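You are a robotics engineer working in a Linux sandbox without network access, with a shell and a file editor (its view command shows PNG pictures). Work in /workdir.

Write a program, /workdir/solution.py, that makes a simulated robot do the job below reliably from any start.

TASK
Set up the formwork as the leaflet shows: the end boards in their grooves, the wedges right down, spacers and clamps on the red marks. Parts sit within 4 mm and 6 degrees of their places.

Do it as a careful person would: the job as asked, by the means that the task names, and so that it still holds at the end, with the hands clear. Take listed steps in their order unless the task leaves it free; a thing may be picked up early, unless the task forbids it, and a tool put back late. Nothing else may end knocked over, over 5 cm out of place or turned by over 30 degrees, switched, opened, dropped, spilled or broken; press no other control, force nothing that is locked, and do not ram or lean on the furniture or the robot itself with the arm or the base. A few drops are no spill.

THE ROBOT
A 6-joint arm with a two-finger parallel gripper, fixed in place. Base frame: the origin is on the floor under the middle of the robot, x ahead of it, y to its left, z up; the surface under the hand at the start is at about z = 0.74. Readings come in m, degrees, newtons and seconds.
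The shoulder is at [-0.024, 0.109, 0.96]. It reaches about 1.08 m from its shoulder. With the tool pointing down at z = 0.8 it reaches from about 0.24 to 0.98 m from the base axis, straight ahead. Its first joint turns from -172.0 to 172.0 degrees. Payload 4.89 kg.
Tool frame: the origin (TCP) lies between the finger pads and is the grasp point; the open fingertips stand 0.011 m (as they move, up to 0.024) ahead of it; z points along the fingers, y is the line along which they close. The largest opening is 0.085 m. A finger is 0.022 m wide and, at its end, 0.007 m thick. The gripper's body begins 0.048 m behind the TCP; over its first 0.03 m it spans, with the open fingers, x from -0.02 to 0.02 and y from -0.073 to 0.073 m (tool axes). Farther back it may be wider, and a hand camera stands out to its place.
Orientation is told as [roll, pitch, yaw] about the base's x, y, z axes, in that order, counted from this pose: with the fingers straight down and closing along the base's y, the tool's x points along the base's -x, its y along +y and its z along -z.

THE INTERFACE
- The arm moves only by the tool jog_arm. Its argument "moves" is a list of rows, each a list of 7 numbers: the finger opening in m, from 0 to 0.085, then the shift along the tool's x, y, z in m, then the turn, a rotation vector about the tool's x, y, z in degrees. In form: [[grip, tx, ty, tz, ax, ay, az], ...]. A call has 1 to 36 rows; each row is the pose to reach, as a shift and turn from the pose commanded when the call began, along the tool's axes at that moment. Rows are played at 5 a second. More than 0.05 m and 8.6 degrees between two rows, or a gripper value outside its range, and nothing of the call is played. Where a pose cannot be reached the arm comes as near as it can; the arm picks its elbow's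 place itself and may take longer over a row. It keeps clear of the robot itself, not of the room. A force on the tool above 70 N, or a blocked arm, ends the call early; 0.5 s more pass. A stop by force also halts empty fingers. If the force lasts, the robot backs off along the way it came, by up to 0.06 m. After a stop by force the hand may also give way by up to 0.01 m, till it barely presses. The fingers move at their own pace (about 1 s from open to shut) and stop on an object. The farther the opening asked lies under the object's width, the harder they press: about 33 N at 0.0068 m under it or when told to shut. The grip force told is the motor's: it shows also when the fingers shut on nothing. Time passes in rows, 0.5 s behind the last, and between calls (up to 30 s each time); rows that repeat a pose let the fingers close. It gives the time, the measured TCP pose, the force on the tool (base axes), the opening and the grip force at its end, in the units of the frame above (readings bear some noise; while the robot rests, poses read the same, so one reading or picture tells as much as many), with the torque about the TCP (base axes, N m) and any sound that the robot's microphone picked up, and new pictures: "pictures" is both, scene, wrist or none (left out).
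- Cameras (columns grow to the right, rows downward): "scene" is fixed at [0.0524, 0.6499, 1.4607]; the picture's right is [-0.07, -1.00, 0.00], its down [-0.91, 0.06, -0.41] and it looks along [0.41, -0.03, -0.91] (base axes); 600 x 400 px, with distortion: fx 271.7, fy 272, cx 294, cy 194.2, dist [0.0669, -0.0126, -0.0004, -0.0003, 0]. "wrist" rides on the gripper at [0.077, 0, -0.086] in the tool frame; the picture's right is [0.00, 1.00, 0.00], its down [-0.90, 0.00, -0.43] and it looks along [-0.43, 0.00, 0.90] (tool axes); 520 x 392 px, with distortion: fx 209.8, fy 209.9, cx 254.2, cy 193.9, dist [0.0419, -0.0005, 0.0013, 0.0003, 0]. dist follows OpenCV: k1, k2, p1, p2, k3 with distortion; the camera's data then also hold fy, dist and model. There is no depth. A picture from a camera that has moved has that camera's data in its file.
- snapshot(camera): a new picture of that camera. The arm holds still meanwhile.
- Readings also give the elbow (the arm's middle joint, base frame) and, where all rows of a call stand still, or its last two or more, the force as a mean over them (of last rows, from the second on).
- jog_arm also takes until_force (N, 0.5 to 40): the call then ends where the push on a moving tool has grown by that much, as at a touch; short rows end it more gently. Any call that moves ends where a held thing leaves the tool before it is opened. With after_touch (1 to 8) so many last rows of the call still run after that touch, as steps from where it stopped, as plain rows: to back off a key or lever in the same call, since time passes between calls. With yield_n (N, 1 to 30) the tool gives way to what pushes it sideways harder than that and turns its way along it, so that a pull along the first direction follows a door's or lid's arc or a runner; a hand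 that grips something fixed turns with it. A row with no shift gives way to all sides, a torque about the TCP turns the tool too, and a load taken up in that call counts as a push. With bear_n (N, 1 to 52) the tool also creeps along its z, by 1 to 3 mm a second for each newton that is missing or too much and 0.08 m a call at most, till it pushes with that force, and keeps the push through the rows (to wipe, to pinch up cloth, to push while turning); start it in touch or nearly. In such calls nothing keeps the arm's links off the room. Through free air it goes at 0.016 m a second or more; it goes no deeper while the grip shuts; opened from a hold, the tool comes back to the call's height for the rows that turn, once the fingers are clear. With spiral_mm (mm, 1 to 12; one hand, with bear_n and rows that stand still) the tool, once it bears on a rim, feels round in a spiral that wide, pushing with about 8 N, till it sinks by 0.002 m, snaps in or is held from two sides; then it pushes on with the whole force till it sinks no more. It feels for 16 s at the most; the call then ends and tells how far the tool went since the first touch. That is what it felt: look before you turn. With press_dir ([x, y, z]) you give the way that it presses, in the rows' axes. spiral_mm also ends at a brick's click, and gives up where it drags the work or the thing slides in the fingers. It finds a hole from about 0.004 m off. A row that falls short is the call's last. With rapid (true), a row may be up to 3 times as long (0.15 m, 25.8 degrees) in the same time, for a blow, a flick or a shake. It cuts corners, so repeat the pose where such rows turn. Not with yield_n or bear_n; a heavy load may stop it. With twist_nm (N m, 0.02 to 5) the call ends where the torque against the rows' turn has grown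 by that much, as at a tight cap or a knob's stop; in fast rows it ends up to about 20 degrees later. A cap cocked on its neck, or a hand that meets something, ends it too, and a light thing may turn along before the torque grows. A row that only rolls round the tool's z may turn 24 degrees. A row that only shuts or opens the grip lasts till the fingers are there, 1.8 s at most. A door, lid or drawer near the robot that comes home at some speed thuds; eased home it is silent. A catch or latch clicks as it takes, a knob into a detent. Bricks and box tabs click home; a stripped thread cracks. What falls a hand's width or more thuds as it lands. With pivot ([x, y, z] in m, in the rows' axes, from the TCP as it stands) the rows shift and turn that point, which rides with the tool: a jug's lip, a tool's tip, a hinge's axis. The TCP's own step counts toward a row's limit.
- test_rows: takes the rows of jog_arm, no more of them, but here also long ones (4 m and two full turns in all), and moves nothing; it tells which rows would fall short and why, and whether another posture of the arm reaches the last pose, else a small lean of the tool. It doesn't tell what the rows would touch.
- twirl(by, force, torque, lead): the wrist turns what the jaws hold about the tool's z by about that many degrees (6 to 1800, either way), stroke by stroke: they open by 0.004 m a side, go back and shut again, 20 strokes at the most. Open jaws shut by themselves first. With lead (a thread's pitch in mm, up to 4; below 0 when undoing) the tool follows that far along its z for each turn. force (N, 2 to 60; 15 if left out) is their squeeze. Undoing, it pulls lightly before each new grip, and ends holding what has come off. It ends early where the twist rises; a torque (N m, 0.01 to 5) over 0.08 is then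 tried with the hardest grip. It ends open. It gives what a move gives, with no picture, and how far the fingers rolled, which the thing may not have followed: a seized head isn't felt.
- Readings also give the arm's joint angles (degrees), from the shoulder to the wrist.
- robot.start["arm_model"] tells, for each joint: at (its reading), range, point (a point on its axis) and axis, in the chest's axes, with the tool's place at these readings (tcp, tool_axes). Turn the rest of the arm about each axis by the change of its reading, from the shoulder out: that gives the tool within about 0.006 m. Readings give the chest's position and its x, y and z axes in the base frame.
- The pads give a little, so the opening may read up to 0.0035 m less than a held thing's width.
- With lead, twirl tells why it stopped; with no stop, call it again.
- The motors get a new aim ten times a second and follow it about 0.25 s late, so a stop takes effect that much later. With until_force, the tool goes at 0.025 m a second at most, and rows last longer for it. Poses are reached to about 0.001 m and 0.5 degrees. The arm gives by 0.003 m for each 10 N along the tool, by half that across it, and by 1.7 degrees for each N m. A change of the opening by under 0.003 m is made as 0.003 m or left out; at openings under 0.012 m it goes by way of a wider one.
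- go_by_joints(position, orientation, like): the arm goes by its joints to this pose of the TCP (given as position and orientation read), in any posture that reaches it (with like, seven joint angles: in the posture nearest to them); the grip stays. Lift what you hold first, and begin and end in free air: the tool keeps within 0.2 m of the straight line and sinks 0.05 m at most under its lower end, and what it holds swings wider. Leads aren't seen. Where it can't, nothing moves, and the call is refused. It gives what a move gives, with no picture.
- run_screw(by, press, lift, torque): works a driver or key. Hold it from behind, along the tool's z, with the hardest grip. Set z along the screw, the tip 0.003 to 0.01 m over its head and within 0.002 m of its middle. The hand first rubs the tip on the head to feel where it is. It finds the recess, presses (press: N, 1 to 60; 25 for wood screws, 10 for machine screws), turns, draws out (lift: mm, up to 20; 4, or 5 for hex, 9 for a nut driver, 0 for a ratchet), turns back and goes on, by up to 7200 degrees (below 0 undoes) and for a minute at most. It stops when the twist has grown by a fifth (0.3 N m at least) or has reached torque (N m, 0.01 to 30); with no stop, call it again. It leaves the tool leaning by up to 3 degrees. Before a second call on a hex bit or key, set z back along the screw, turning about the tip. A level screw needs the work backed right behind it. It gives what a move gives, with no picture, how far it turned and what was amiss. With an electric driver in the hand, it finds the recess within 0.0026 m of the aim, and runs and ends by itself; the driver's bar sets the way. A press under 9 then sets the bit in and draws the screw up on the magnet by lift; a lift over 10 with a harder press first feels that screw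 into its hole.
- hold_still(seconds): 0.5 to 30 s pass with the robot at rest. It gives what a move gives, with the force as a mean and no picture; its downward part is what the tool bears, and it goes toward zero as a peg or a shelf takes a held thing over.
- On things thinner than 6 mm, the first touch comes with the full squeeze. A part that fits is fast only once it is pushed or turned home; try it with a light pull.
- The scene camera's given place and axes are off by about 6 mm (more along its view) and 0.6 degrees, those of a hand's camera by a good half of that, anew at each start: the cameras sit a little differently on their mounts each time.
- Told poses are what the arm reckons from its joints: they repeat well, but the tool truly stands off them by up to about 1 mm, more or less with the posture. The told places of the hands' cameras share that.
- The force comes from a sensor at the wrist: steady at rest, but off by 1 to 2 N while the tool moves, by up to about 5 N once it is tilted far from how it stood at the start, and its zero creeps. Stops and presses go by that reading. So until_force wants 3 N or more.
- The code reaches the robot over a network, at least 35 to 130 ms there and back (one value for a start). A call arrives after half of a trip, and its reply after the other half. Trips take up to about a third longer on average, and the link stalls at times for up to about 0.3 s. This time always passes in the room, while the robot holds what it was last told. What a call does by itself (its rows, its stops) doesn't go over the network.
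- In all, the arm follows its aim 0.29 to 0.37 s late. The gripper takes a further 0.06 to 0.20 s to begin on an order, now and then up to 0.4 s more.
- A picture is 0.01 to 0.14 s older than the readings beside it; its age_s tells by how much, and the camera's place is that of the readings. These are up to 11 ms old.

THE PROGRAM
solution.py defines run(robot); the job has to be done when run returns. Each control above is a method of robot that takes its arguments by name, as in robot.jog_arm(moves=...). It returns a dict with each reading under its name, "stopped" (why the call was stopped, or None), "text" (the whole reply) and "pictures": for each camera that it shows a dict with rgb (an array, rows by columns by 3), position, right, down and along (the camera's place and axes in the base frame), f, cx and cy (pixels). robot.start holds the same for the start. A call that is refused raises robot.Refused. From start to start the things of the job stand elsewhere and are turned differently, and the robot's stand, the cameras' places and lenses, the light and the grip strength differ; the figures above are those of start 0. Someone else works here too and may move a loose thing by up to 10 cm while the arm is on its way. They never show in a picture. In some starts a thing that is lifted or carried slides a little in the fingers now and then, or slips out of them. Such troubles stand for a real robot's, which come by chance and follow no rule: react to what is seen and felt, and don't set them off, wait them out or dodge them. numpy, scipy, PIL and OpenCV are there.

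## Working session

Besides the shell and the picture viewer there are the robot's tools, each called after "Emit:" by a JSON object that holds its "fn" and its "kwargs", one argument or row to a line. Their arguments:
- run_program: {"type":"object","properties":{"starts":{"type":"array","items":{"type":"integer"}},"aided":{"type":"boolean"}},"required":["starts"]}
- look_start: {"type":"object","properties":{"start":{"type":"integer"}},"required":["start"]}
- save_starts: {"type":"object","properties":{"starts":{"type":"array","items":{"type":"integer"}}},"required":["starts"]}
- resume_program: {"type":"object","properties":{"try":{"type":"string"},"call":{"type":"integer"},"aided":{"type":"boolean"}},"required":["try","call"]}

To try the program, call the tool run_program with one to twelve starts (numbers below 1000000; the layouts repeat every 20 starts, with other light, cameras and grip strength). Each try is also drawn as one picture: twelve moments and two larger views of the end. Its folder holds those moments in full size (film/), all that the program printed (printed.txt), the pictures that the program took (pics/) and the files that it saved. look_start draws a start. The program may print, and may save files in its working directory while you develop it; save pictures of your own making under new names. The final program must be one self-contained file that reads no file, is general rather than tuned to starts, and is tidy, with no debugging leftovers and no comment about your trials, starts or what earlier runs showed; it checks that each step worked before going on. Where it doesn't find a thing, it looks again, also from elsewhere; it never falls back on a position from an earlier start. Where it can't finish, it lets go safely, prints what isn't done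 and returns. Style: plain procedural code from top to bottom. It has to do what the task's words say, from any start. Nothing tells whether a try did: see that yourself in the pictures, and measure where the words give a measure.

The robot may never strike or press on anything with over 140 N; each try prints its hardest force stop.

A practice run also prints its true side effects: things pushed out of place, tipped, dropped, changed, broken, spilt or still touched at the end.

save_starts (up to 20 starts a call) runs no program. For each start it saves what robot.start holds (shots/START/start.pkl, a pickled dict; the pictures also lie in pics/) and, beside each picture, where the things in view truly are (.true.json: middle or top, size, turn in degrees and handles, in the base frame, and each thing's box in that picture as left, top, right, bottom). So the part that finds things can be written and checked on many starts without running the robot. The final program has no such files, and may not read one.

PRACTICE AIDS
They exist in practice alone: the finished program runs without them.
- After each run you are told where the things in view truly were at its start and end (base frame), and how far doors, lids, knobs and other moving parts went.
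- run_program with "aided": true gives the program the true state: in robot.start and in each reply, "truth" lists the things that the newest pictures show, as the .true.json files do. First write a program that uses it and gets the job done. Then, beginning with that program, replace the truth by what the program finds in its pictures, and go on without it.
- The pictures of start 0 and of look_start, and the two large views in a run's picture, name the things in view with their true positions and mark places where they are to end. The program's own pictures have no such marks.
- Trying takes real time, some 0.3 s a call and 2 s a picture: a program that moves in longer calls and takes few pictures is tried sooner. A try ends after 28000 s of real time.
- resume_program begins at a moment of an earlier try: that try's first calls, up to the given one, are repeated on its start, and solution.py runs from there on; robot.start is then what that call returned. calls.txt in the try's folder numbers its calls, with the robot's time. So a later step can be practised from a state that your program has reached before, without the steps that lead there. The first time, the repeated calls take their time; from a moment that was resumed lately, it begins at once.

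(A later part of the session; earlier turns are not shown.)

Emit:
{"fn": "run_program", "kwargs": {
  "starts": [200,201,202,203,204,205,206,219],
  "aided": true
}}

```text
start 200: the program ran to its end; ended at 1841 s after 696 calls; force stops 0; side effects: none; picture: runs/028_start200/film.png
truly, at the start (base frame, m): side board middle [0.273, 0.756, 0.775], turned 45.0 degrees; end board middle [0.61, 0.39, 0.775], turned 23.0 degrees; oak wedge middle [0.669, 0.561, 0.782], turned 147.0 degrees; bar spacer middle [0.455, 0.18, 0.753], turned 57.0 degrees; reinforcing bar middle [0.149, 0.889, 0.757], turned -52.0 degrees; duct pipe middle [0.554, 0.341, 0.775], turned 18.0 degrees; form clamp middle [0.687, 0.277, 0.761], turned -42.0 degrees; side board middle [0.344, 0.895, 0.775], turned 48.0 degrees; end board middle [0.645, 0.45, 0.775], turned 47.0 degrees; oak wedge middle [0.878, 0.571, 0.782], turned -133.0 degrees; bar spacer middle [0.469, 0.353, 0.753], turned -40.0 degrees; reinforcing bar middle [0.174, 0.856, 0.757], turned -52.0 degrees; duct pipe middle [0.738, 0.143, 0.775], turned 109.0 degrees; form clamp middle [0.741, 0.269, 0.761], turned -48.0 degrees
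truly, at the end (base frame, m): side board middle [0.475, 0.631, 0.796], turned -45.0 degrees; end board middle [0.342, 0.674, 0.796], turned 135.0 degrees; oak wedge middle [0.401, 0.503, 0.804], turned 135.0 degrees; bar spacer middle [0.492, 0.526, 0.774], turned 45.0 degrees; reinforcing bar middle [0.413, 0.569, 0.783], turned 45.0 degrees; duct pipe middle [0.406, 0.611, 0.796], turned 115.0 degrees; form clamp middle [0.371, 0.646, 0.824], turned -45.0 degrees; side board middle [0.387, 0.542, 0.796], turned 135.0 degrees; end board middle [0.52, 0.498, 0.796], turned 135.0 degrees; oak wedge middle [0.348, 0.556, 0.804], turned -45.0 degrees; bar spacer middle [0.372, 0.644, 0.774], turned 43.0 degrees; reinforcing bar middle [0.449, 0.604, 0.783], turned 46.0 degrees; duct pipe middle [0.456, 0.562, 0.796], turned 153.0 degrees; form clamp middle [0.491, 0.527, 0.824], turned -44.0 degrees; leaflet middle [0.663, 0.779, 0.873], turned -42.0 degrees; bar rack middle [0.161, 0.873, 0.75], turned -52.0 degrees
The formwork is set up. 3 slips 4 other

start 201: the program ran to its end; ended at 1401 s after 528 calls; force stops 0; side effects: none; picture: runs/028_start201/film.png
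truly, at the start (base frame, m): side board middle [0.599, 0.136, 0.775], turned 169.0 degrees; end board middle [0.551, -0.335, 0.775], turned 3.0 degrees; oak wedge middle [0.747, -0.252, 0.782], turned 30.0 degrees; bar spacer middle [0.367, -0.351, 0.753], turned -39.0 degrees; reinforcing bar middle [0.54, 0.362, 0.757], turned -75.0 degrees; duct pipe middle [0.811, -0.287, 0.775], turned 147.0 degrees; form clamp middle [0.63, -0.473, 0.761], turned -83.0 degrees; side board middle [0.641, 0.229, 0.775], turned 3.0 degrees; end board middle [0.68, -0.333, 0.775], turned -6.0 degrees; oak wedge middle [0.788, -0.431, 0.788], turned -95.0 degrees; bar spacer middle [0.491, -0.296, 0.753], turned -66.0 degrees; reinforcing bar middle [0.55, 0.322, 0.757], turned -75.0 degrees; duct pipe middle [0.422, -0.509, 0.775], turned -42.0 degrees; form clamp middle [0.663, -0.569, 0.761], turned -86.0 degrees
truly, at the end (base frame, m): side board middle [0.557, -0.09, 0.796], turned 90.0 degrees; end board middle [0.619, -0.215, 0.796], turned 90.0 degrees; oak wedge middle [0.539, -0.128, 0.804], turned 90.0 degrees; bar spacer middle [0.619, -0.176, 0.774], turned 0.0 degrees; reinforcing bar middle [0.595, -0.089, 0.783], turned 180.0 degrees; duct pipe middle [0.62, -0.125, 0.796], turned 144.0 degrees; form clamp middle [0.62, -0.005, 0.824], turned -90.0 degrees; side board middle [0.681, -0.09, 0.796], turned -90.0 degrees; end board middle [0.619, 0.034, 0.796], turned 90.0 degrees; oak wedge middle [0.539, -0.052, 0.804], turned -90.0 degrees; bar spacer middle [0.62, -0.004, 0.774], turned 0.0 degrees; reinforcing bar middle [0.644, -0.09, 0.783], turned 0.0 degrees; duct pipe middle [0.62, -0.054, 0.796], turned 7.0 degrees; form clamp middle [0.62, -0.175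, 0.824], turned -90.0 degrees; leaflet middle [0.944, 0.038, 0.873], turned -84.0 degrees; wedge stand middle [0.791, -0.397, 0.758], turned -95.0 degrees
The formwork is set up. 5 slips 1 other

start 202: the program ran to its end; ended at 1238 s after 485 calls; force stops 0; side effects: none; picture: runs/028_start202/film.png
truly, at the start (base frame, m): side board middle [0.245, 0.725, 0.775], turned -132.0 degrees; end board middle [0.678, 0.395, 0.775], turned 48.0 degrees; oak wedge middle [0.622, 0.62, 0.782], turned -165.0 degrees; bar spacer middle [0.486, 0.282, 0.753], turned 177.0 degrees; reinforcing bar middle [0.061, 0.831, 0.757], turned -20.0 degrees; duct pipe middle [0.816, 0.549, 0.775], turned 17.0 degrees; form clamp middle [0.608, 0.295, 0.761], turned -47.0 degrees; side board middle [0.245, 0.846, 0.775], turned 47.0 degrees; end board middle [0.697, 0.434, 0.775], turned 54.0 degrees; oak wedge middle [0.769, 0.456, 0.788], turned -50.0 degrees; bar spacer middle [0.566, 0.377, 0.753], turned -5.0 degrees; reinforcing bar middle [0.099, 0.818, 0.757], turned -20.0 degrees; duct pipe middle [0.77, 0.307, 0.775], turned 125.0 degrees; form clamp middle [0.717, 0.153, 0.761], turned -5.0 degrees
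truly, at the end (base frame, m): side board middle [0.475, 0.631, 0.796], turned -45.0 degrees; end board middle [0.342, 0.675, 0.796], turned 135.0 degrees; oak wedge middle [0.348, 0.556, 0.804], turned 135.0 degrees; bar spacer middle [0.492, 0.526, 0.774], turned -135.0 degrees; reinforcing bar middle [0.414, 0.569, 0.783], turned 45.0 degrees; duct pipe middle [0.406, 0.611, 0.796], turned 33.0 degrees; form clamp middle [0.492, 0.527, 0.824], turned -45.0 degrees; side board middle [0.387, 0.543, 0.796], turned 135.0 degrees; end board middle [0.52, 0.499, 0.796], turned 135.0 degrees; oak wedge middle [0.401, 0.503, 0.804], turned -45.0 degrees; bar spacer middle [0.373, 0.645, 0.774], turned 44.0 degrees; reinforcing bar middle [0.449, 0.603, 0.783], turned 45.0 degrees; duct pipe middle [0.456, 0.562, 0.796], turned 146.0 degrees; form clamp middle [0.37, 0.647, 0.824], turned -47.0 degrees; leaflet middle [0.609, 0.831, 0.873], turned -43.0 degrees; wedge stand middle [0.747, 0.482, 0.758], turned -50.0 degrees
The formwork is set up. 4 slips 1 other

start 203: the program ran to its end; ended at 862 s after 363 calls; force stops 0; side effects: none; picture: runs/028_start203/film.png
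truly, at the start (base frame, m): side board middle [0.336, 0.698, 0.775], turned -132.0 degrees; end board middle [0.703, 0.32, 0.775], turned 47.0 degrees; oak wedge middle [0.832, 0.436, 0.788], turned -21.0 degrees; bar spacer middle [0.626, 0.158, 0.753], turned 128.0 degrees; reinforcing bar middle [0.228, 0.812, 0.757], turned -61.0 degrees; duct pipe middle [0.765, 0.487, 0.775], turned 77.0 degrees; form clamp middle [0.767, 0.224, 0.761], turned -46.0 degrees; side board middle [0.308, 0.746, 0.775], turned 45.0 degrees; end board middle [0.76, 0.36, 0.775], turned 62.0 degrees; oak wedge middle [0.895, 0.411, 0.788], turned -21.0 degrees; bar spacer middle [0.647, 0.311, 0.753], turned 134.0 degrees; reinforcing bar middle [0.247, 0.776, 0.757], turned -61.0 degrees; duct pipe middle [0.858, 0.192, 0.775], turned -14.0 degrees; form clamp middle [0.791, 0.084, 0.761], turned -48.0 degrees
truly, at the end (base frame, m): side board middle [0.458, 0.472, 0.796], turned 135.0 degrees; end board middle [0.414, 0.604, 0.796], turned 134.0 degrees; oak wedge middle [0.472, 0.432, 0.804], turned 135.0 degrees; bar spacer middle [0.563, 0.455, 0.774], turned -135.0 degrees; reinforcing bar middle [0.484, 0.499, 0.783], turned -135.0 degrees; duct pipe middle [0.527, 0.491, 0.796], turned 78.0 degrees; form clamp middle [0.562, 0.456, 0.824], turned -45.0 degrees; side board middle [0.547, 0.56, 0.796], turned -45.0 degrees; end board middle [0.59, 0.428, 0.796], turned 135.0 degrees; oak wedge middle [0.418, 0.486, 0.804], turned 135.0 degrees; bar spacer middle [0.441, 0.577, 0.774], turned -135.0 degrees; reinforcing bar middle [0.519, 0.534, 0.783], turned -135.0 degrees; duct pipe middle [0.477, 0.541, 0.796], turned 19.0 degrees; form clamp middle [0.442, 0.576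, 0.824], turned -45.0 degrees; leaflet middle [0.736, 0.766, 0.873], turned -43.0 degrees; bar rack middle [0.237, 0.795, 0.75], turned -61.0 degrees
The formwork is set up. 0 slips 1 other

start 204: the program ran to its end; ended at 1470 s after 556 calls; force stops 0; side effects: none; picture: runs/028_start204/film.png
truly, at the start (base frame, m): side board middle [0.686, 0.375, 0.775], turned 176.0 degrees; end board middle [0.648, -0.134, 0.775], turned 7.0 degrees; oak wedge middle [0.861, -0.168, 0.782], turned -66.0 degrees; bar spacer middle [0.434, -0.141, 0.753], turned -139.0 degrees; reinforcing bar middle [0.555, 0.609, 0.757], turned -87.0 degrees; duct pipe middle [0.64, -0.353, 0.775], turned -173.0 degrees; form clamp middle [0.673, -0.249, 0.761], turned -91.0 degrees; side board middle [0.664, 0.46, 0.775], turned 5.0 degrees; end board middle [0.735, -0.123, 0.775], turned -9.0 degrees; oak wedge middle [0.799, -0.15, 0.788], turned -89.0 degrees; bar spacer middle [0.593, -0.077, 0.753], turned 103.0 degrees; reinforcing bar middle [0.557, 0.568, 0.757], turned -87.0 degrees; duct pipe middle [0.861, -0.229, 0.775], turned 173.0 degrees; form clamp middle [0.595, -0.298, 0.761], turned -88.0 degrees
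truly, at the end (base frame, m): side board middle [0.681, 0.161, 0.796], turned -90.0 degrees; end board middle [0.62, 0.036, 0.796], turned 90.0 degrees; oak wedge middle [0.539, 0.198, 0.804], turned -90.0 degrees; bar spacer middle [0.619, 0.245, 0.774], turned 180.0 degrees; reinforcing bar middle [0.594, 0.16, 0.783], turned 0.0 degrees; duct pipe middle [0.62, 0.195, 0.796], turned -117.0 degrees; form clamp middle [0.619, 0.245, 0.824], turned -90.0 degrees; side board middle [0.557, 0.16, 0.796], turned 90.0 degrees; end board middle [0.619, 0.286, 0.796], turned 90.0 degrees; oak wedge middle [0.539, 0.123, 0.804], turned -90.0 degrees; bar spacer middle [0.619, 0.075, 0.774], turned -180.0 degrees; reinforcing bar middle [0.644, 0.16, 0.783], turned 0.0 degrees; duct pipe middle [0.62, 0.125, 0.796], turned -155.0 degrees; form clamp middle [0.619, 0.075, 0.824], turned -90.0 degrees; leaflet middle [0.96, 0.158, 0.873], turned -87.0 degrees; wedge stand middle [0.799, -0.116, 0.758], turned -89.0 degrees
The formwork is set up. 5 slips 2 other

start 205: the program ran to its end; ended at 1083 s after 427 calls; force stops 0; side effects: none; picture: runs/028_start205/film.png
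truly, at the start (base frame, m): side board middle [0.253, 0.564, 0.775], turned -130.0 degrees; end board middle [0.681, 0.318, 0.775], turned 35.0 degrees; oak wedge middle [0.668, 0.462, 0.782], turned -147.0 degrees; bar spacer middle [0.472, 0.15, 0.753], turned 149.0 degrees; reinforcing bar middle [0.1, 0.746, 0.757], turned -23.0 degrees; duct pipe middle [0.903, 0.268, 0.775], turned -93.0 degrees; form clamp middle [0.733, 0.137, 0.761], turned 152.0 degrees; side board middle [0.288, 0.729, 0.775], turned 57.0 degrees; end board middle [0.732, 0.345, 0.775], turned 51.0 degrees; oak wedge middle [0.82, 0.339, 0.788], turned -43.0 degrees; bar spacer middle [0.67, 0.237, 0.753], turned -68.0 degrees; reinforcing bar middle [0.138, 0.73, 0.757], turned -23.0 degrees; duct pipe middle [0.826, 0.25, 0.775], turned -135.0 degrees; form clamp middle [0.805, 0.065, 0.761], turned -67.0 degrees; wedge stand middle [0.795, 0.362, 0.758], turned -43.0 degrees; leaflet middle [0.744, 0.632, 0.873], turned -45.0 degrees
truly, at the end (base frame, m): side board middle [0.422, 0.437, 0.796], turned 135.0 degrees; end board middle [0.378, 0.569, 0.796], turned 135.0 degrees; oak wedge middle [0.382, 0.451, 0.804], turned -45.0 degrees; bar spacer middle [0.528, 0.42, 0.774], turned -135.0 degrees; reinforcing bar middle [0.485, 0.498, 0.783], turned -135.0 degrees; duct pipe middle [0.491, 0.456, 0.796], turned -70.0 degrees; form clamp middle [0.406, 0.541, 0.824], turned 135.0 degrees; side board middle [0.511, 0.525, 0.796], turned -45.0 degrees; end board middle [0.555, 0.392, 0.796], turned 135.0 degrees; oak wedge middle [0.437, 0.397, 0.804], turned -45.0 degrees; bar spacer middle [0.405, 0.543, 0.774], turned 45.0 degrees; reinforcing bar middle [0.448, 0.464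, 0.783], turned -135.0 degrees; duct pipe middle [0.442, 0.505, 0.796], turned 48.0 degrees; form clamp middle [0.527, 0.421, 0.824], turned -45.0 degrees; leaflet middle [0.744, 0.632, 0.873], turned -45.0 degrees; wedge stand middle [0.795, 0.362, 0.758], turned -43.0 degrees
The formwork is set up. 3 slips 1 other

start 206: the program ran to its end; ended at 1172 s after 452 calls; force stops 0; side effects: none; picture: runs/028_start206/film.png
truly, at the start (base frame, m): side board middle [0.397, 0.658, 0.775], turned 53.0 degrees; end board middle [0.731, 0.309, 0.775], turned 43.0 degrees; oak wedge middle [0.674, 0.545, 0.782], turned -17.0 degrees; bar spacer middle [0.656, 0.179, 0.753], turned -31.0 degrees; reinforcing bar middle [0.245, 0.828, 0.757], turned -34.0 degrees; duct pipe middle [0.474, 0.186, 0.775], turned -10.0 degrees; form clamp middle [0.782, 0.17, 0.761], turned -33.0 degrees; side board middle [0.349, 0.743, 0.775], turned 46.0 degrees; end board middle [0.83, 0.324, 0.775], turned 57.0 degrees; oak wedge middle [0.914, 0.35, 0.788], turned -41.0 degrees; bar spacer middle [0.678, 0.246, 0.753], turned -60.0 degrees; reinforcing bar middle [0.279, 0.805, 0.757], turned -34.0 degrees; duct pipe middle [0.953, 0.239, 0.775], turned -114.0 degrees; form clamp middle [0.813, 0.077, 0.761], turned -46.0 degrees
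truly, at the end (base frame, m): side board middle [0.581, 0.525, 0.796], turned -45.0 degrees; end board middle [0.449, 0.569, 0.796], turned 135.0 degrees; oak wedge middle [0.507, 0.397, 0.804], turned -45.0 degrees; bar spacer middle [0.598, 0.42, 0.774], turned 45.0 degrees; reinforcing bar middle [0.52, 0.464, 0.783], turned -135.0 degrees; duct pipe middle [0.562, 0.456, 0.796], turned 9.0 degrees; form clamp middle [0.477, 0.54, 0.824], turned -45.0 degrees; side board middle [0.493, 0.437, 0.796], turned 135.0 degrees; end board middle [0.625, 0.392, 0.796], turned 135.0 degrees; oak wedge middle [0.453, 0.451, 0.804], turned 135.0 degrees; bar spacer middle [0.476, 0.542, 0.774], turned 45.0 degrees; reinforcing bar middle [0.555, 0.499, 0.783], turned -135.0 degrees; duct pipe middle [0.512, 0.505, 0.796], turned -105.0 degrees; form clamp middle [0.598, 0.42, 0.824], turned -45.0 degrees; leaflet middle [0.777, 0.681, 0.873], turned -40.0 degrees; bar rack middle [0.26, 0.817, 0.75], turned -33.0 degrees
The formwork is set up. 3 slips 1 other

start 219: the program ran to its end; ended at 1317 s after 518 calls; force stops 0; side effects: none; picture: runs/028_start219/film.png
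truly, at the start (base frame, m): side board middle [0.631, 0.316, 0.775], turned 180.0 degrees; end board middle [0.633, -0.14, 0.775], turned 7.0 degrees; oak wedge middle [0.754, -0.119, 0.788], turned -83.0 degrees; bar spacer middle [0.43, -0.112, 0.753], turned -37.0 degrees; reinforcing bar middle [0.638, 0.513, 0.757], turned -77.0 degrees; duct pipe middle [0.63, -0.394, 0.775], turned 152.0 degrees; form clamp middle [0.589, -0.302, 0.761], turned -71.0 degrees; side board middle [0.575, 0.393, 0.775], turned 3.0 degrees; end board middle [0.683, -0.192, 0.775], turned 14.0 degrees; oak wedge middle [0.74, -0.319, 0.782], turned 11.0 degrees; bar spacer middle [0.55, -0.156, 0.753], turned -103.0 degrees; reinforcing bar middle [0.647, 0.473, 0.757], turned -77.0 degrees; duct pipe middle [0.858, -0.157, 0.775], turned 25.0 degrees; form clamp middle [0.5, -0.4, 0.761], turned 111.0 degrees; wedge stand middle [0.758, -0.153, 0.758], turned -83.0 degrees
truly, at the end (base frame, m): side board middle [0.682, 0.111, 0.796], turned -90.0 degrees; end board middle [0.62, 0.235, 0.796], turned 91.0 degrees; oak wedge middle [0.539, 0.071, 0.804], turned -90.0 degrees; bar spacer middle [0.62, 0.023, 0.774], turned 0.0 degrees; reinforcing bar middle [0.595, 0.11, 0.783], turned 180.0 degrees; duct pipe middle [0.62, 0.075, 0.796], turned -165.0 degrees; form clamp middle [0.62, 0.025, 0.824], turned -90.0 degrees; side board middle [0.557, 0.109, 0.796], turned 90.0 degrees; end board middle [0.62, -0.015, 0.796], turned 91.0 degrees; oak wedge middle [0.539, 0.148, 0.804], turned 90.0 degrees; bar spacer middle [0.62, 0.197, 0.774], turned 0.0 degrees; reinforcing bar middle [0.645, 0.11, 0.783], turned 180.0 degrees; duct pipe middle [0.62, 0.145, 0.796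], turned 40.0 degrees; form clamp middle [0.62, 0.194, 0.824], turned 90.0 degrees; leaflet middle [0.935, 0.149, 0.873], turned -100.0 degrees; wedge stand middle [0.758, -0.153, 0.758], turned -83.0 degrees
The formwork is set up. 5 slips 1 other
```

```bash
cd /workdir && ls runs/028_start200 && for s in 200 201 202 203 204 205 206 219; do echo "== $s"; grep -h "PRINT\|DROP" runs/028_start$s/trace.txt | cut -c1-150; done
```

```text
calls.txt
film
film.png
log.pkl
pics
printed.txt
solution.py
trace.txt
== 200
[314 c142 p40] PRINT end board: the part does not go in
[644 c237 p83] PRINT side board: the fingers did not close on the part
[802 c287 p101] PRINT end board: things are not where they were
[1148 c432 p144] DROP (moved) spacer [ 191.9 -138.9   12.8] up[0.0, -0.0, 1.0] -> [ 255.4 -144.4   12.7] up[0.0, -0.0, 1.0]
[1155 c434 p145] PRINT spacer: things are not where they were
[1349 c508 p168] DROP bar 0.0
[1354 c508 p168] PRINT bar: the part slipped out of the fingers
[1535 c583 p191] DROP pipe 0.0
[1539 c583 p191] PRINT pipe: the part slipped out of the fingers
[1689 c645 p212] DROP clamp 0.0
[1698 c648 p212] PRINT clamp: the part slipped out of the fingers
[1841 c696 p229] PRINT The formwork is set up.
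== 201
[161 c54 p21] DROP (moved) side [-226.2  -21.    35.1] up[-0.0, -0.0, 1.0] -> [-294.6  -88.4   35. ] up[-0.0, -0.0, 1.0]
[165 c56 p22] PRINT side board: things are not where they were
[291 c88 p35] PRINT side board: the part slipped out of the fingers
[706 c262 p82] DROP bar 0.0
[712 c262 p82] PRINT bar: the part slipped out of the fingers
[821 c295 p95] PRINT bar: the part slipped out of the fingers
[977 c350 p113] DROP bar 0.0
[983 c350 p113] PRINT bar: the part slipped out of the fingers
[1197 c443 p146] DROP pipe 0.0
[1202 c443 p146] PRINT pipe: the part slipped out of the fingers
[1401 c528 p173] PRINT The formwork is set up.
== 202
[303 c112 p41] DROP (moved) end [309.4  39.9  34.8] up[-0.0, -0.0, 1.0] -> [252.6   9.5  34.7] up[-0.0, 0.0, 1.0]
[308 c114 p42] PRINT end board: things are not where they were
[569 c226 p75] PRINT spacer: the part slipped out of the fingers
[801 c321 p103] DROP pipe 0.0
[804 c321 p103] PRINT pipe: the part slipped out of the fingers
[977 c395 p126] PRINT clamp: the part slipped out of the fingers
[1134 c455 p146] DROP clamp 0.0
[1144 c458 p146] PRINT clamp: the part slipped out of the fingers
[1238 c485 p158] PRINT The formwork is set up.
== 203
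[578 c234 p72] DROP (moved) bar [-403.2   17.    16.3] up[-0.0, 0.0, 1.0] -> [-481.6   30.1   16.3] up[-0.0, 0.0, 1.0]
[586 c236 p73] PRINT bar: things are not where they were
[862 c363 p110] PRINT The formwork is set up.
== 204
[149 c43 p18] PRINT side board: the part slipped out of the fingers
[625 c238 p71] DROP bar 0.0
[630 c238 p71] PRINT bar: the part slipped out of the fingers
[784 c292 p89] DROP pipe 0.0
[789 c292 p89] PRINT pipe: the part slipped out of the fingers
[980 c380 p113] PRINT pipe: the part does not go in
[993 c383 p113] PRINT pipe: the part slipped out of the fingers
[1070 c409 p125] DROP (moved) pipe [-336.4 -227.4   12.6] up[-1.0, -0.0, 0.0] -> [-384.7 -258.9   12.6] up[-1.0, -0.0, 0.0]
[1077 c411 p126] PRINT pipe: things are not where they were
[1261 c486 p149] DROP clamp 0.0
[1265 c486 p149] PRINT clamp: the part slipped out of the fingers
[1470 c556 p172] PRINT The formwork is set up.
== 205
[473 c200 p57] DROP bar 0.0
[478 c200 p57] PRINT bar: the part slipped out of the fingers
[633 c256 p76] DROP bar 0.0
[636 c256 p76] PRINT bar: the part slipped out of the fingers
[741 c291 p89] DROP pipe 0.0
[745 c291 p89] PRINT pipe: the part slipped out of the fingers
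[862 c337 p106] DROP (moved) pipe [353.5  78.6  12.7] up[-1.0, -0.0, 0.0] -> [340.4  71.1  12.7] up[-1.0, 0.0, 0.0]
[868 c339 p107] PRINT pipe: things are not where they were
[1083 c427 p134] PRINT The formwork is set up.
== 206
[482 c196 p56] DROP (moved) bar [-451.4   39.2   16.4] up[-0.0, 0.0, 1.0] -> [-497.3   69.9   16.3] up[0.0, -0.0, 1.0]
[490 c198 p57] PRINT bar: things are not where they were
[587 c231 p70] DROP bar 0.0
[591 c231 p70] PRINT bar: the part slipped out of the fingers
[694 c265 p83] PRINT bar: the part slipped out of the fingers
[694 c267 p83] DROP bar 0.0
[978 c383 p118] DROP clamp 0.0
[989 c387 p118] PRINT clamp: the part slipped out of the fingers
[1172 c452 p139] PRINT The formwork is set up.
== 219
[169 c61 p22] PRINT side board: the part slipped out of the fingers
[538 c217 p65] DROP (moved) spacer [266.3 -70.5  13.6] up[0.0, -0.0, 1.0] -> [296.2 -78.7  13.6] up[0.0, -0.0, 1.0]
[545 c219 p66] PRINT spacer: things are not where they were
[640 c251 p79] PRINT spacer: the part slipped out of the fingers
[828 c325 p102] DROP bar 0.0
[834 c325 p102] PRINT bar: the part slipped out of the fingers
[1016 c400 p125] DROP pipe 0.0
[1022 c400 p125] PRINT pipe: the part slipped out of the fingers
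[1193 c472 p147] DROP clamp 0.0
[1197 c472 p147] PRINT clamp: the part slipped out of the fingers
[1317 c518 p164] PRINT The formwork is set up.
```

```bash
cd /workdir && cat src/g_task.py
```

```text
# ---------------------------------------------------------------- looking around

SURVEY = [(-300, 130), (-480, 30), (-330, -80), (0, -230), (300, -180), (480, -120), (480, 80), (300, 20), (250, 240), (430, 260)]
SECOND_SURVEY = [(500, 300), (330, 330), (130, 180), (380, 130), (540, -10), (400, -290), (170, -250), (-130, -280),
                 (-430, -230), (-500, 200), (-330, 300), (-130, 180)]


def add_thing(kind):
    state["things"].append(dict(kind=kind, pose=None, place=None, last=None, searches=0, drags=0, faint=False))
    return state["things"][-1]


def plate_in(view, ground, bounds):
    """The plate's pose in a picture, or None. A camera that is off along its view makes it seem higher or lower."""
    poses = [fit("plate", guess @ spin(z=turn), [view], doubt=(20, 20, 8, 0.5, 0.5, 5), reaches=(4, 3, 2, 1.5))
             for rise in (0, -10, 10) for guess in guesses("plate", UPRIGHT, [view], (raised(ground, rise), *bounds), 3) for turn in (0, 180)]
    pose = max(poses, key=lambda each: rate("plate", each, [view])[0], default=None)
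    if pose is None or rate("plate", pose, [view])[0] < 0.58:
        return None
    return frame((*pose[:2, 3], state["table"]), (0, 0, heading(pose[:3, 0])))


def measure_plate(rough):
    """Looks at the plate from several sides, which also calibrates the hand camera; gives the pictures if they bear it out."""
    middle = carry(rough, (0, 0, FLOOR))
    views = []
    for turn, away, pitch in ((0, 300, 10), (0, 230, -15), (90, 250, -12), (150, 270, 15), (-90, 250, -12)):
        views += view_of(middle, heading(middle) - 12 + turn, away, [pitch])
    for view in views if len(views) > 2 else ():
        plate = dict(pose=plate_in(view, rough, (-120, 120, -120, 120)))
        if plate["pose"] is not None:
            calibrate(plate, views)
            if rate("plate", plate["pose"], views)[0] > 0.65:
                state["plate"].update(plate)
                state.update(bias=reading_bias(views), table=plate["pose"][2, 3])
                return views
            state["mount"] = np.eye(4)
    return None


def find_plate():
    """Finds the plate in the scene picture, else with the hand camera from high up; gives the pictures that measure it."""
    views = [make_view(state["robot"].start["pictures"]["scene"])]
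    for bearing in (None, 30, 10, 55, -15, 80, -40):
        if bearing is not None:
            views = view_of(carry(spin(z=bearing), (640, 0, state["table"])), away=460)
        for view in views:
            rough = plate_in(view, frame((0, 0, state["table"])), (100, 900, -700, 900))
            for thing in state["things"]:
                thing["pose"] = rough
            if rough is not None and (close := measure_plate(rough)):
                return close
            for thing in state["things"]:
                thing["pose"] = None
    raise Trouble("the base plate was not found")


def views_round(spot, away, most=5):
    """Takes pictures of a spot from above and from round about."""
    views, yaw = [], heading(spot)
    aside = np.cross((0, 0, 130), spot) / norm(spot[:2])
    for shift, turn, pitches in ((0, -70, (-10, -20, 0)), (0, 0, (-20, -30, -40)), (0, 70, (-10, -20, 0)), (0, 150, (-10, 0)),
                                 (0, 20, (10, 0)), (1, 0, (0, -15, -30)), (-1, 0, (0, -15, -30)), (0, 0, (-45,))):
        if len(views) < most:
            views += view_of(spot + shift * aside, yaw + turn, away, pitches)
    return views


def likeliest(views, spot, hint=(None, None)):
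    """Of the things that lack a pose, the one that pictures round a spot bear out best, as (merit, kind, pose)."""
    known, rated, plate = obstacles(), [(0, None, None)], state["plate"]["pose"]
    areas = [(frame((*spot[:2], state["table"])), -230, 230, -230, 230)]
    if norm(spot[:2] - plate[:2, 3]) < 350:
        areas.append((raised(plate, FLOOR), -150, 150, -120, 70))
    for kind in filter(lacking, SHAPES) if len(views) > 2 else ():
        rests = [USUAL[kind]] + [resting(kind, turn) for turn in FALLEN.get(kind, ())]
        poses = [pose for rest in rests for area in areas for pose, _ in candidates(kind, rest, views, area, 6)]
        poses += [fit(kind, home(place), views, known, (2, 2, 0.15, 0.02, 0.02, 2)) for place in STEPS if place[0] == kind and len(areas) > 1]
        rated += [(merit(kind, pose, views, known), kind, pose) for pose in poses if not overlaps(kind, pose, known)]
        if kind in NAMES:
            poses = any_way(kind, views, spot, [hint[1]] * (hint[0] == kind))
            rated += [(merit(kind, pose, views, known) - 0.04, kind, pose) for pose in poses]
    return max(rated, key=lambda entry: entry[0])


def hunt(spot):
    """Looks round a spot for things that lack a pose, and makes sure of each from close by."""
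    wide = views_round(np.r_[spot[:2], state["table"] + 20], 340)
    review(wide, 400)
    while lacking():
        worth, kind, pose = likeliest(wide, spot)
        for _ in range(3):
            if worth < 0.3:
                return
            centre = carry(pose, SHAPES[kind]["middle"])
            close = views_round(centre, 190 + 0.8 * SHAPES[kind]["radius"])
            review(close)
            worth, kind, pose = likeliest(close if len(close) > 3 else close + wide, centre, (kind, pose))
            if kind is None or norm(carry(pose, SHAPES[kind]["middle"]) - centre) < 110:
                break
        else:
            return
        if worth < 0.45:
            return
        thing = min(lacking(kind), key=lambda each: np.inf if each["last"] is None else norm(each["last"] - centre))
        thing["pose"] = pose
        check_flip(thing, close, 0)


def find_things(views=()):
    """Looks for what has no pose: round where it was last, in the form, all over the bench, then from other sides."""
    plate = state["plate"]["pose"]

    def hunt_for(things):
        for thing in things:
            if thing["pose"] is None and thing["last"] is not None:
                hunt(thing["last"])

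    for thing in lacking():
        thing["searches"] += 1
    hunt_for(lacking())
    views = list(views)
    for spots in (SURVEY, SECOND_SURVEY):
        if lacking():
            views += [view for spot in spots for view in view_of(carry(plate, (*spot, 0)))]
            review(views, 450)
            hunt_for(search(views, (plate, -620, 640, -400, 440)))
    for spot in ((0, 0), (-330, 50), (330, -100), (330, 150), (0, 200), (0, -250)):
        if lacking():
            hunt(carry(plate, (*spot, 0)))


def survey():
    """Finds the plate, the leaflet and all parts."""
    state["plate"], wall = add_thing("plate"), add_thing("wall")
    views = find_plate()
    plate = wall["pose"] = state["plate"]["pose"]
    add_thing("leaflet")
    for x in (0, -150, 150):
        if lacking("leaflet"):
            views += view_of(carry(plate, (x, 200, 0)), away=400)
            search(views, (plate, -300, 300, 200, 420))
    if lacking("leaflet"):
        raise Trouble("the leaflet, which the arm has to keep clear of, was not found")
    for kind in ["stand", "rack"] + [kind for kind, _ in STEPS]:
        add_thing(kind)
    find_things(views)


def refit_set(thing, views):
    """Refits a part that is set: right down where it was let go, unless the pictures clearly show it standing higher."""
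    kind, others, start = thing["kind"], obstacles(thing), thing["let_go"]
    pivot = frame(carry(start, SHAPES[kind]["middle"]), turn_of(state["plate"]["pose"]))
    slack = 0.3 if kind == "end" else 2.5
    down = fit(kind, start, views, others, (slack, slack, 0.03, 0.03, 0.03, slack), pivot, (4, 3, 2, 1.5))
    best = evidence(kind, down, views, others) * 1.15 + 5, down
    for rise in (4, 9, 15) if kind in PRESSED else ():
        high = fit(kind, raised(start, rise), views, others, (1, 1, 3, 2, 1, 1), pivot, (4, 3, 2, 1.5))
        if high[2, 3] > down[2, 3] + 2.5:
            best = max(best, (evidence(kind, high, views, others), high), key=lambda option: option[0])
    thing["pose"] = best[1]
    if kind == "side":
        check_flip(thing, views, 8)
    edges, _, amount = rate(kind, thing["pose"], views, others)
    if amount > 0.3 and edges < 0.25:
        lose(thing)


def inspect():
    """Looks into the form from two places and refits the parts that are set; those not seen there lose their place."""
    plate = state["plate"]["pose"]
    views = [view for x in (50, -50) for view in view_of(carry(plate, (x, -5, FLOOR)), heading(plate[:3, 1]), 255, [12])]
    if not views:
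        raise Trouble("the form cannot be seen")
    for view in views:
        view["told"] = inv(drift(view, [state["plate"]], obstacles(state["plate"]))) @ view["told"]
    for thing in obstacles():
        if thing["place"]:
            refit_set(thing, views)
    review(views)


# ---------------------------------------------------------------- taking and setting a part

def take(plan, goals):
    """Looks at a part from close by, grasps it and lifts it."""
    thing, missing = plan["thing"], len(lacking())
    for _ in range(3):
        tool = thing["pose"] @ plan["turn"] @ plan["grasp"]
        wide = clearance(backed(tool, LOOK), 85, obstacles()) > 10
        travel(backed(tool, LOOK), 85 if wide else plan["opening"])
        review([snap()])
        if len(lacking()) > missing:
            raise Trouble("things are not where they were")
        seen = thing["pose"] @ plan["turn"] @ plan["grasp"]
        if is_near(seen, tool, 5, 5) and clearance(seen, plan["opening"], obstacles(thing)) > 0.8:
            break
        plan = best_grasp(thing, goals, odd=True)
        if plan is None:
            raise Trouble("the part cannot be reached")
    else:
        raise Trouble("the part does not stay in one place")
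    lift = max(45, state["table"] + RIM + 12 - carry(thing["pose"], SHAPES[thing["kind"]]["corners"])[:, 2].min()) if on_plate(thing) else 0
    lose(thing)
    play([backed(seen, LOOK)], plan["opening"])
    if not creep(backed(seen, 35), 6, 5) or not creep(seen, 5, 3):
        raise Trouble("the fingers met something on the way to the part")
    play([seen], 0)
    if not -4.5 < state["opening"] - plan["width"] < 2.5:
        raise Trouble("the fingers did not close on the part")
    miss = inv(state["tool"]) @ seen
    pose = frame(miss[:3, 3] * (1, 0, 1)) @ inv(plan["grasp"])
    state["held"] = dict(thing=thing, width=plan["width"], pose=pose, grasped=pose)
    if not lift:
        slide(raised(seen, 45))
    elif not creep(raised(seen, lift), 20, 4):
        check_hold()
        creep(seen, 5)
        let_go(None)
        raise Trouble("the part is stuck")


def surprise(change, usual, jump, scale):
    """What speaks against a change: it is either within the usual play, or a jump."""
    return min((change / usual) ** 2 / 2, jump + abs(change) / scale)


def find_in_hand(view, touched):
    """The held part's pose in a picture. It may have sunk between the pads, or swung about them, chiefly after a touch."""
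    held, tool = state["held"], view["tool"]
    kind = held["thing"]["kind"]
    pads = tool @ frame((0, 0, fingertip(held["width"]) - 8)) @ spin(y=np.degrees(np.arctan2(-tool[2, 0], -tool[2, 2])))

    def against(pose, before):
        change = inv(pads) @ pose @ inv(tool @ before) @ pads
        aside, _, down = change[:3, 3]
        return (surprise(aside, 1.2, 2, 1) + surprise(down, 1, 1 if touched or down > 0 else 4, 8)
                + surprise(turn_of(change)[1], 1, 1 if touched else 2.5, 8)) * (3 if kind == "bar" else 1)

    starts = [(held["grasped"], 0, 0)] + [(held["pose"], sink, swing) for sink in (0, 2.5, 5, 8, 11, 15, -3, -7)
                                          for swing in (0, -3, 3, -6, 6, -10, 10, -15, 15, -21, 21, -28, 28)]
    poses = [fit_held(kind, pads @ frame((0, 0, sink), (0, swing, 0)) @ inv(pads) @ tool @ start, view, pads,
                      (0.8, 0.5, 1.5 if sink else 0.5, 0.8, 1.5 if swing else 0.4, 0.5), (5, 3, 2)) for start, sink, swing in starts]
    return max(poses, key=lambda pose: held_evidence(kind, pose, view) - min(against(pose, held["pose"]), against(pose, held["grasped"]) + 0.5))


def look_at_load(touched=False):
    """Takes a picture and finds how the part lies in the fingers; gives the picture with the part left out."""
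    held, view = state["held"], snap()
    check_hold()
    kind, pose = held["thing"]["kind"], find_in_hand(view, touched)
    if support(view, kind, pose).mean() < 0.3:
        raise Trouble("the part in the fingers was not made out")
    held["pose"] = inv(view["tool"]) @ pose
    for piece in SHAPES[kind]["pieces"]:
        blank(view, carry(pose, piece), 3)
    return view


def choose_goal(goals):
    """The goal that suits the part as it lies in the fingers; once chosen, a goal is kept if it can be."""
    held = state["held"]
    goal = best_setting(held["pose"], held["width"], goals, obstacles())[1]
    if goal is None:
        raise Trouble("the part cannot be set as it lies in the fingers")
    goal["cost"] = min(each["cost"] for each in goals) - 2
    return goal


def line_up(goals, touched):
    """Brings the held part right over one of its goals; gives that goal and the part's pose there, as the arm reckons it."""
    for _ in range(5):
        goal = choose_goal(goals)
        tool = shifted(goal["pose"], goal["way"] * goal["hover"]) @ inv(state["held"]["pose"])
        if not is_near(state["aim"], tool, 60, 12):
            travel(raised(tool, 30))
            look_at_load(touched)
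            continue
        slide(tool)
        view = look_at_load(touched)
        form = [thing for thing in obstacles() if thing["place"] or thing["kind"] == "plate"]
        pose = drift(view, form, ()) @ goal["pose"] if goal["place"] else goal["pose"]
        if is_near(tool, shifted(pose, goal["way"] * goal["hover"]) @ inv(state["held"]["pose"]), 3, 2):
            return goal, pose
    raise Trouble("the part does not keep still in the fingers")


def steer(tool):
    """Goes down to a pose, and again while the readings put the held part's corners more than a hair beside it."""
    corners = carry(state["held"]["pose"], SHAPES[state["held"]["thing"]["kind"]]["corners"])
    for detour in ((0, 0, 0), (1.5, 0.7, 3), (-0.7, -1.5, 3)):
        play([shifted(tool, detour)] * 2 + [tool] * 2)
        errors = carry(state["tool"], corners) - carry(tool, corners)
        if norm(errors[corners[:, 2] > np.median(corners[:, 2]) - 1, :2].mean(0)) < 0.5:
            return


def lower(goal, pose):
    """Lowers the held part till it bears, with more force once it is well in; gives how far it stays above its goal."""
    tool, way = pose @ inv(state["held"]["pose"]), goal["way"]
    if goal["place"]:
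        steer(shifted(tool, way * min(goal["hover"] - 4, goal["entry"] + 8)))
    bottom = shifted(tool, -way * min(3, goal["spare"]))
    through = creep(bottom, 4)
    # A part that has only grazed a rim goes on freely.
    if not through and state["tool"][2, 3] > tool[2, 3] + 9 and creep(shifted(state["aim"], -6 * way), 4, 1):
        through = creep(bottom, 4)
    if through and goal["spare"]:
        creep(shifted(tool, -way * goal["spare"]), 4, 1.5)
    if 1.5 < state["tool"][2, 3] - tool[2, 3] < goal["entry"] - 9:
        creep(shifted(tool, -2 * way), PUSH[state["held"]["thing"]["kind"]], 1.5)
    return state["tool"][2, 3] - tool[2, 3]


def let_go(pose):
    """Opens the fingers a little and draws them back; the part is expected at a pose."""
    held = state["held"]
    play([state["aim"]], held["width"] + RELEASE)
    held["thing"].update(pose=pose, let_go=pose)
    state["held"] = None
    slide(backed(state["aim"], 30))


def set_down(goals):
    """Carries the held part to the goal that suits it and lets it go there, trying beside it if it catches on a rim."""
    thing, plate = state["held"]["thing"], state["plate"]["pose"]
    for attempt, aside in enumerate(((0, 0), (0.7, -0.7), (-0.7, 0.7), (-1.2, -0.7), (1.2, 0.7))):
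        goal, pose = line_up(goals, attempt > 0)
        height = lower(goal, shifted(pose, plate[:3, :2] @ aside))
        check_hold()
        if height < (SHORT[thing["kind"]] if goal["place"] else 22):
            let_go(goal["rest"])
            thing["place"] = goal["place"]
            return
        slide(shifted(state["aim"], goal["way"] * (goal["hover"] - height)))
    raise Trouble("the part does not go in")


def put_away():
    """Puts the held part down on a free spot, by touch alone."""
    held = state["held"]
    low = headroom(bulk(state["aim"], state["opening"], (held["thing"]["kind"], held["pose"])))
    if low < 100:
        creep(raised(state["aim"], 110 - low), 20, 4)
    goal = choose_goal(spare_goals(held["thing"]))
    tool = goal["pose"] @ inv(held["pose"])
    travel(raised(tool, 50))
    put_down(70)


def put_down(most):
    """Lowers the held part till it bears, and lets it go there."""
    creep(raised(state["aim"], -most), 4)
    state["held"]["thing"]["last"] = state["tool"][:3, 3]
    let_go(None)


def free_hand():
    """After trouble: puts a held part away, or else opens the fingers and draws back."""
    held = state["held"]
    if held is not None:
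        play([state["aim"]] * 4)
    if still_held():
        put_away()
        return
    if held is not None:
        held["thing"]["last"], state["held"] = state["tool"][:3, 3], None
    if state["grip"] == 0:
        play([state["aim"]], state["opening"] + 12)
    if headroom(bulk(state["aim"], state["opening"], None)) < 110:
        play(glide(state["aim"], backed(state["aim"], 45), 10))


def press(thing):
    """Pushes a part down with the shut fingertips."""
    top = carry(thing["pose"], (0, 0, 2 * SHAPES[thing["kind"]]["middle"][2]))
    plate = state["plate"]["pose"]
    tool = frame(top + (0, 0, fingertip(0)), (0, 0, heading(plate[:3, 1]))) @ DOWN
    travel(raised(tool, 22), 0)
    creep(raised(tool, -16), 20)
    slide(raised(state["aim"], 30))


def drag(thing, tool, move):
    """Presses on a part with the shut fingertips and draws it along."""
    thing["drags"] += 1
    travel(raised(tool, 25), 0)
    lose(thing)
    if not creep(raised(tool, -8), 4) and state["tool"][2, 3] < tool[2, 3] + 8:
        creep(raised(state["aim"], -3), 20)
        creep(shifted(state["aim"], move), 20, 4)
    slide(raised(state["aim"], 35))


def sits(part, place, shift, turn):
    off = offset(place[0], part["pose"], home(place))
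    return off[0] < shift and off[1] < turn and off[2][2, 3] < home(place)[2, 3] + 0.8 * shift


def is_home(place, strict=False):
    part = part_at(place)
    return part is not None and sits(part, place, *((3.2, 4.5) if strict else (4, 6)))


def move_part(parts, goals):
    """Takes the handiest of some parts to one of some goals, or to a stop on the way; tells whether one could be taken."""
    plans = [(plan, goals) for thing in parts if (plan := best_grasp(thing, goals, 20))]
    plans = plans or [option for thing in parts if (option := plan_for(thing, goals))[0]]
    if not plans:
        return False
    plan, goals = min(plans, key=lambda option: option[0]["cost"])
    take(plan, goals)
    set_down(goals)
    thing, state["barred"] = plan["thing"], []
    if thing["place"]:
        inspect()
    else:
        review(views_round(middle_of(thing), 200 + SHAPES[thing["kind"]]["radius"], 3), 450)
    return True


def set_after(place):
    """The parts that are set and belong to later steps than a place."""
    return [part for other in STEPS[STEPS.index(place):] if other[0] != place[0] and (part := part_at(other))]


def loose_parts():
    return [thing for thing in obstacles() if thing["kind"] in NAMES and not thing["place"]]


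def move_aside(parts):
    """Puts the first of some parts that can be taken on a free spot; tells whether there was one."""
    return any(move_part([thing], spare_goals(thing)) for thing in parts)


def make_room(thing):
    """For a part that cannot be taken: moves a neighbour away, drags the part or undoes the last step; tells whether one could be done."""
    body = body_of(thing["kind"], thing["pose"])
    near = [other for other in loose_parts() if other is not thing and gap(body, [other], 70) < 70]
    near.sort(key=lambda other: gap(body, [other], 70))
    for away in [[other] for other in near] + [near]:
        if away and free_without(thing, away) and move_aside(away):
            return True
    tool, move, frees = plan_drag(thing)
    if not frees and move_aside(near):
        return True
    built = [part for place in STEPS[::-1] if (part := part_at(place)) and part is not thing]
    if (tool is None or thing["drags"] > 2) and built and free_without(thing, near + built) and move_aside(built[:1]):
        return True
    if tool is not None:
        drag(thing, tool, move)
    return tool is not None


def fill(place):
    """One move toward filling a place: what is in the way goes first, then the part is set or pressed home."""
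    kind, part = place[0], part_at(place)
    strays = sorted(filter(on_plate, loose_parts()), key=lambda thing: -middle_of(thing)[2])
    for thing in strays:
        for other in STEPS:
            if other[0] == thing["kind"] and not part_at(other) and sits(thing, other, 3.2, 4.5):
                pose = offset(other[0], thing["pose"], home(other))[2]
                thing.update(place=other, pose=pose, let_go=pose)
                return
    if part is not None and kind in PRESSED and part["pose"][2, 3] > home(place)[2, 3] + 2:
        press(part)
        inspect()
        return
    for thing in strays + set_after(place)[-1:]:
        if move_part([thing], goals_for(place) if thing["kind"] == kind and not part and not set_after(place) else spare_goals(thing)):
            return
    if any(make_room(thing) for thing in strays):
        return
    parts = [part] if part else [thing for thing in loose_parts() if thing["kind"] == kind]
    if not parts:
        raise Trouble("none was found")
    if not move_part(parts, goals_for(place)) and not any(make_room(thing) for thing in parts):
        raise Trouble("it cannot be taken as it lies")


def assemble():
    """Works on the first place that isn't filled, till all are. After trouble it frees the hand and looks anew."""
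    tries, troubled = dict.fromkeys(STEPS, 0), False
    while True:
        place = next((each for each in STEPS if not is_home(each, tries[each] < 4 and not set_after(each))), None)
        if place is None and not troubled:
            return
        place = place or STEPS[-1]
        tries[place] += 1
        if tries[place] > 30:
            raise Trouble(f"the {NAMES[place[0]]} did not come to sit right")
        try:
            if troubled:
                free_hand()
            if any(thing["searches"] < 2 or thing["kind"] == place[0] for thing in lacking()):
                find_things()
            if troubled:
                inspect()
            else:
                fill(place)
            troubled = False
        except FAILURES as trouble:
            print(f"{NAMES[place[0]]}: {trouble}")
            troubled = True


def give_up():
    """Leaves the hand empty and clear of the work."""
    for step in (free_hand, lambda: still_held() and put_down(300)):
        try:
            step()
        except FAILURES as trouble:
            print("While letting go:", trouble)


def run(robot):
    state.clear()
    state.update(robot=robot, mount=np.eye(4), bias=np.zeros(3), table=740.0, things=[], held=None, grip=85.0, barred=[])
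    learn_arm(robot.start)
    note(robot.start)
    state["aim"] = state["tool"]
    try:
        survey()
        assemble()
    except FAILURES as trouble:
        print("Stopped:", trouble)
        give_up()
    undone = [NAMES[place[0]] for place in STEPS if not is_home(place)]
    print("Not done: " + ", ".join(undone) if undone else "The formwork is set up.")
```

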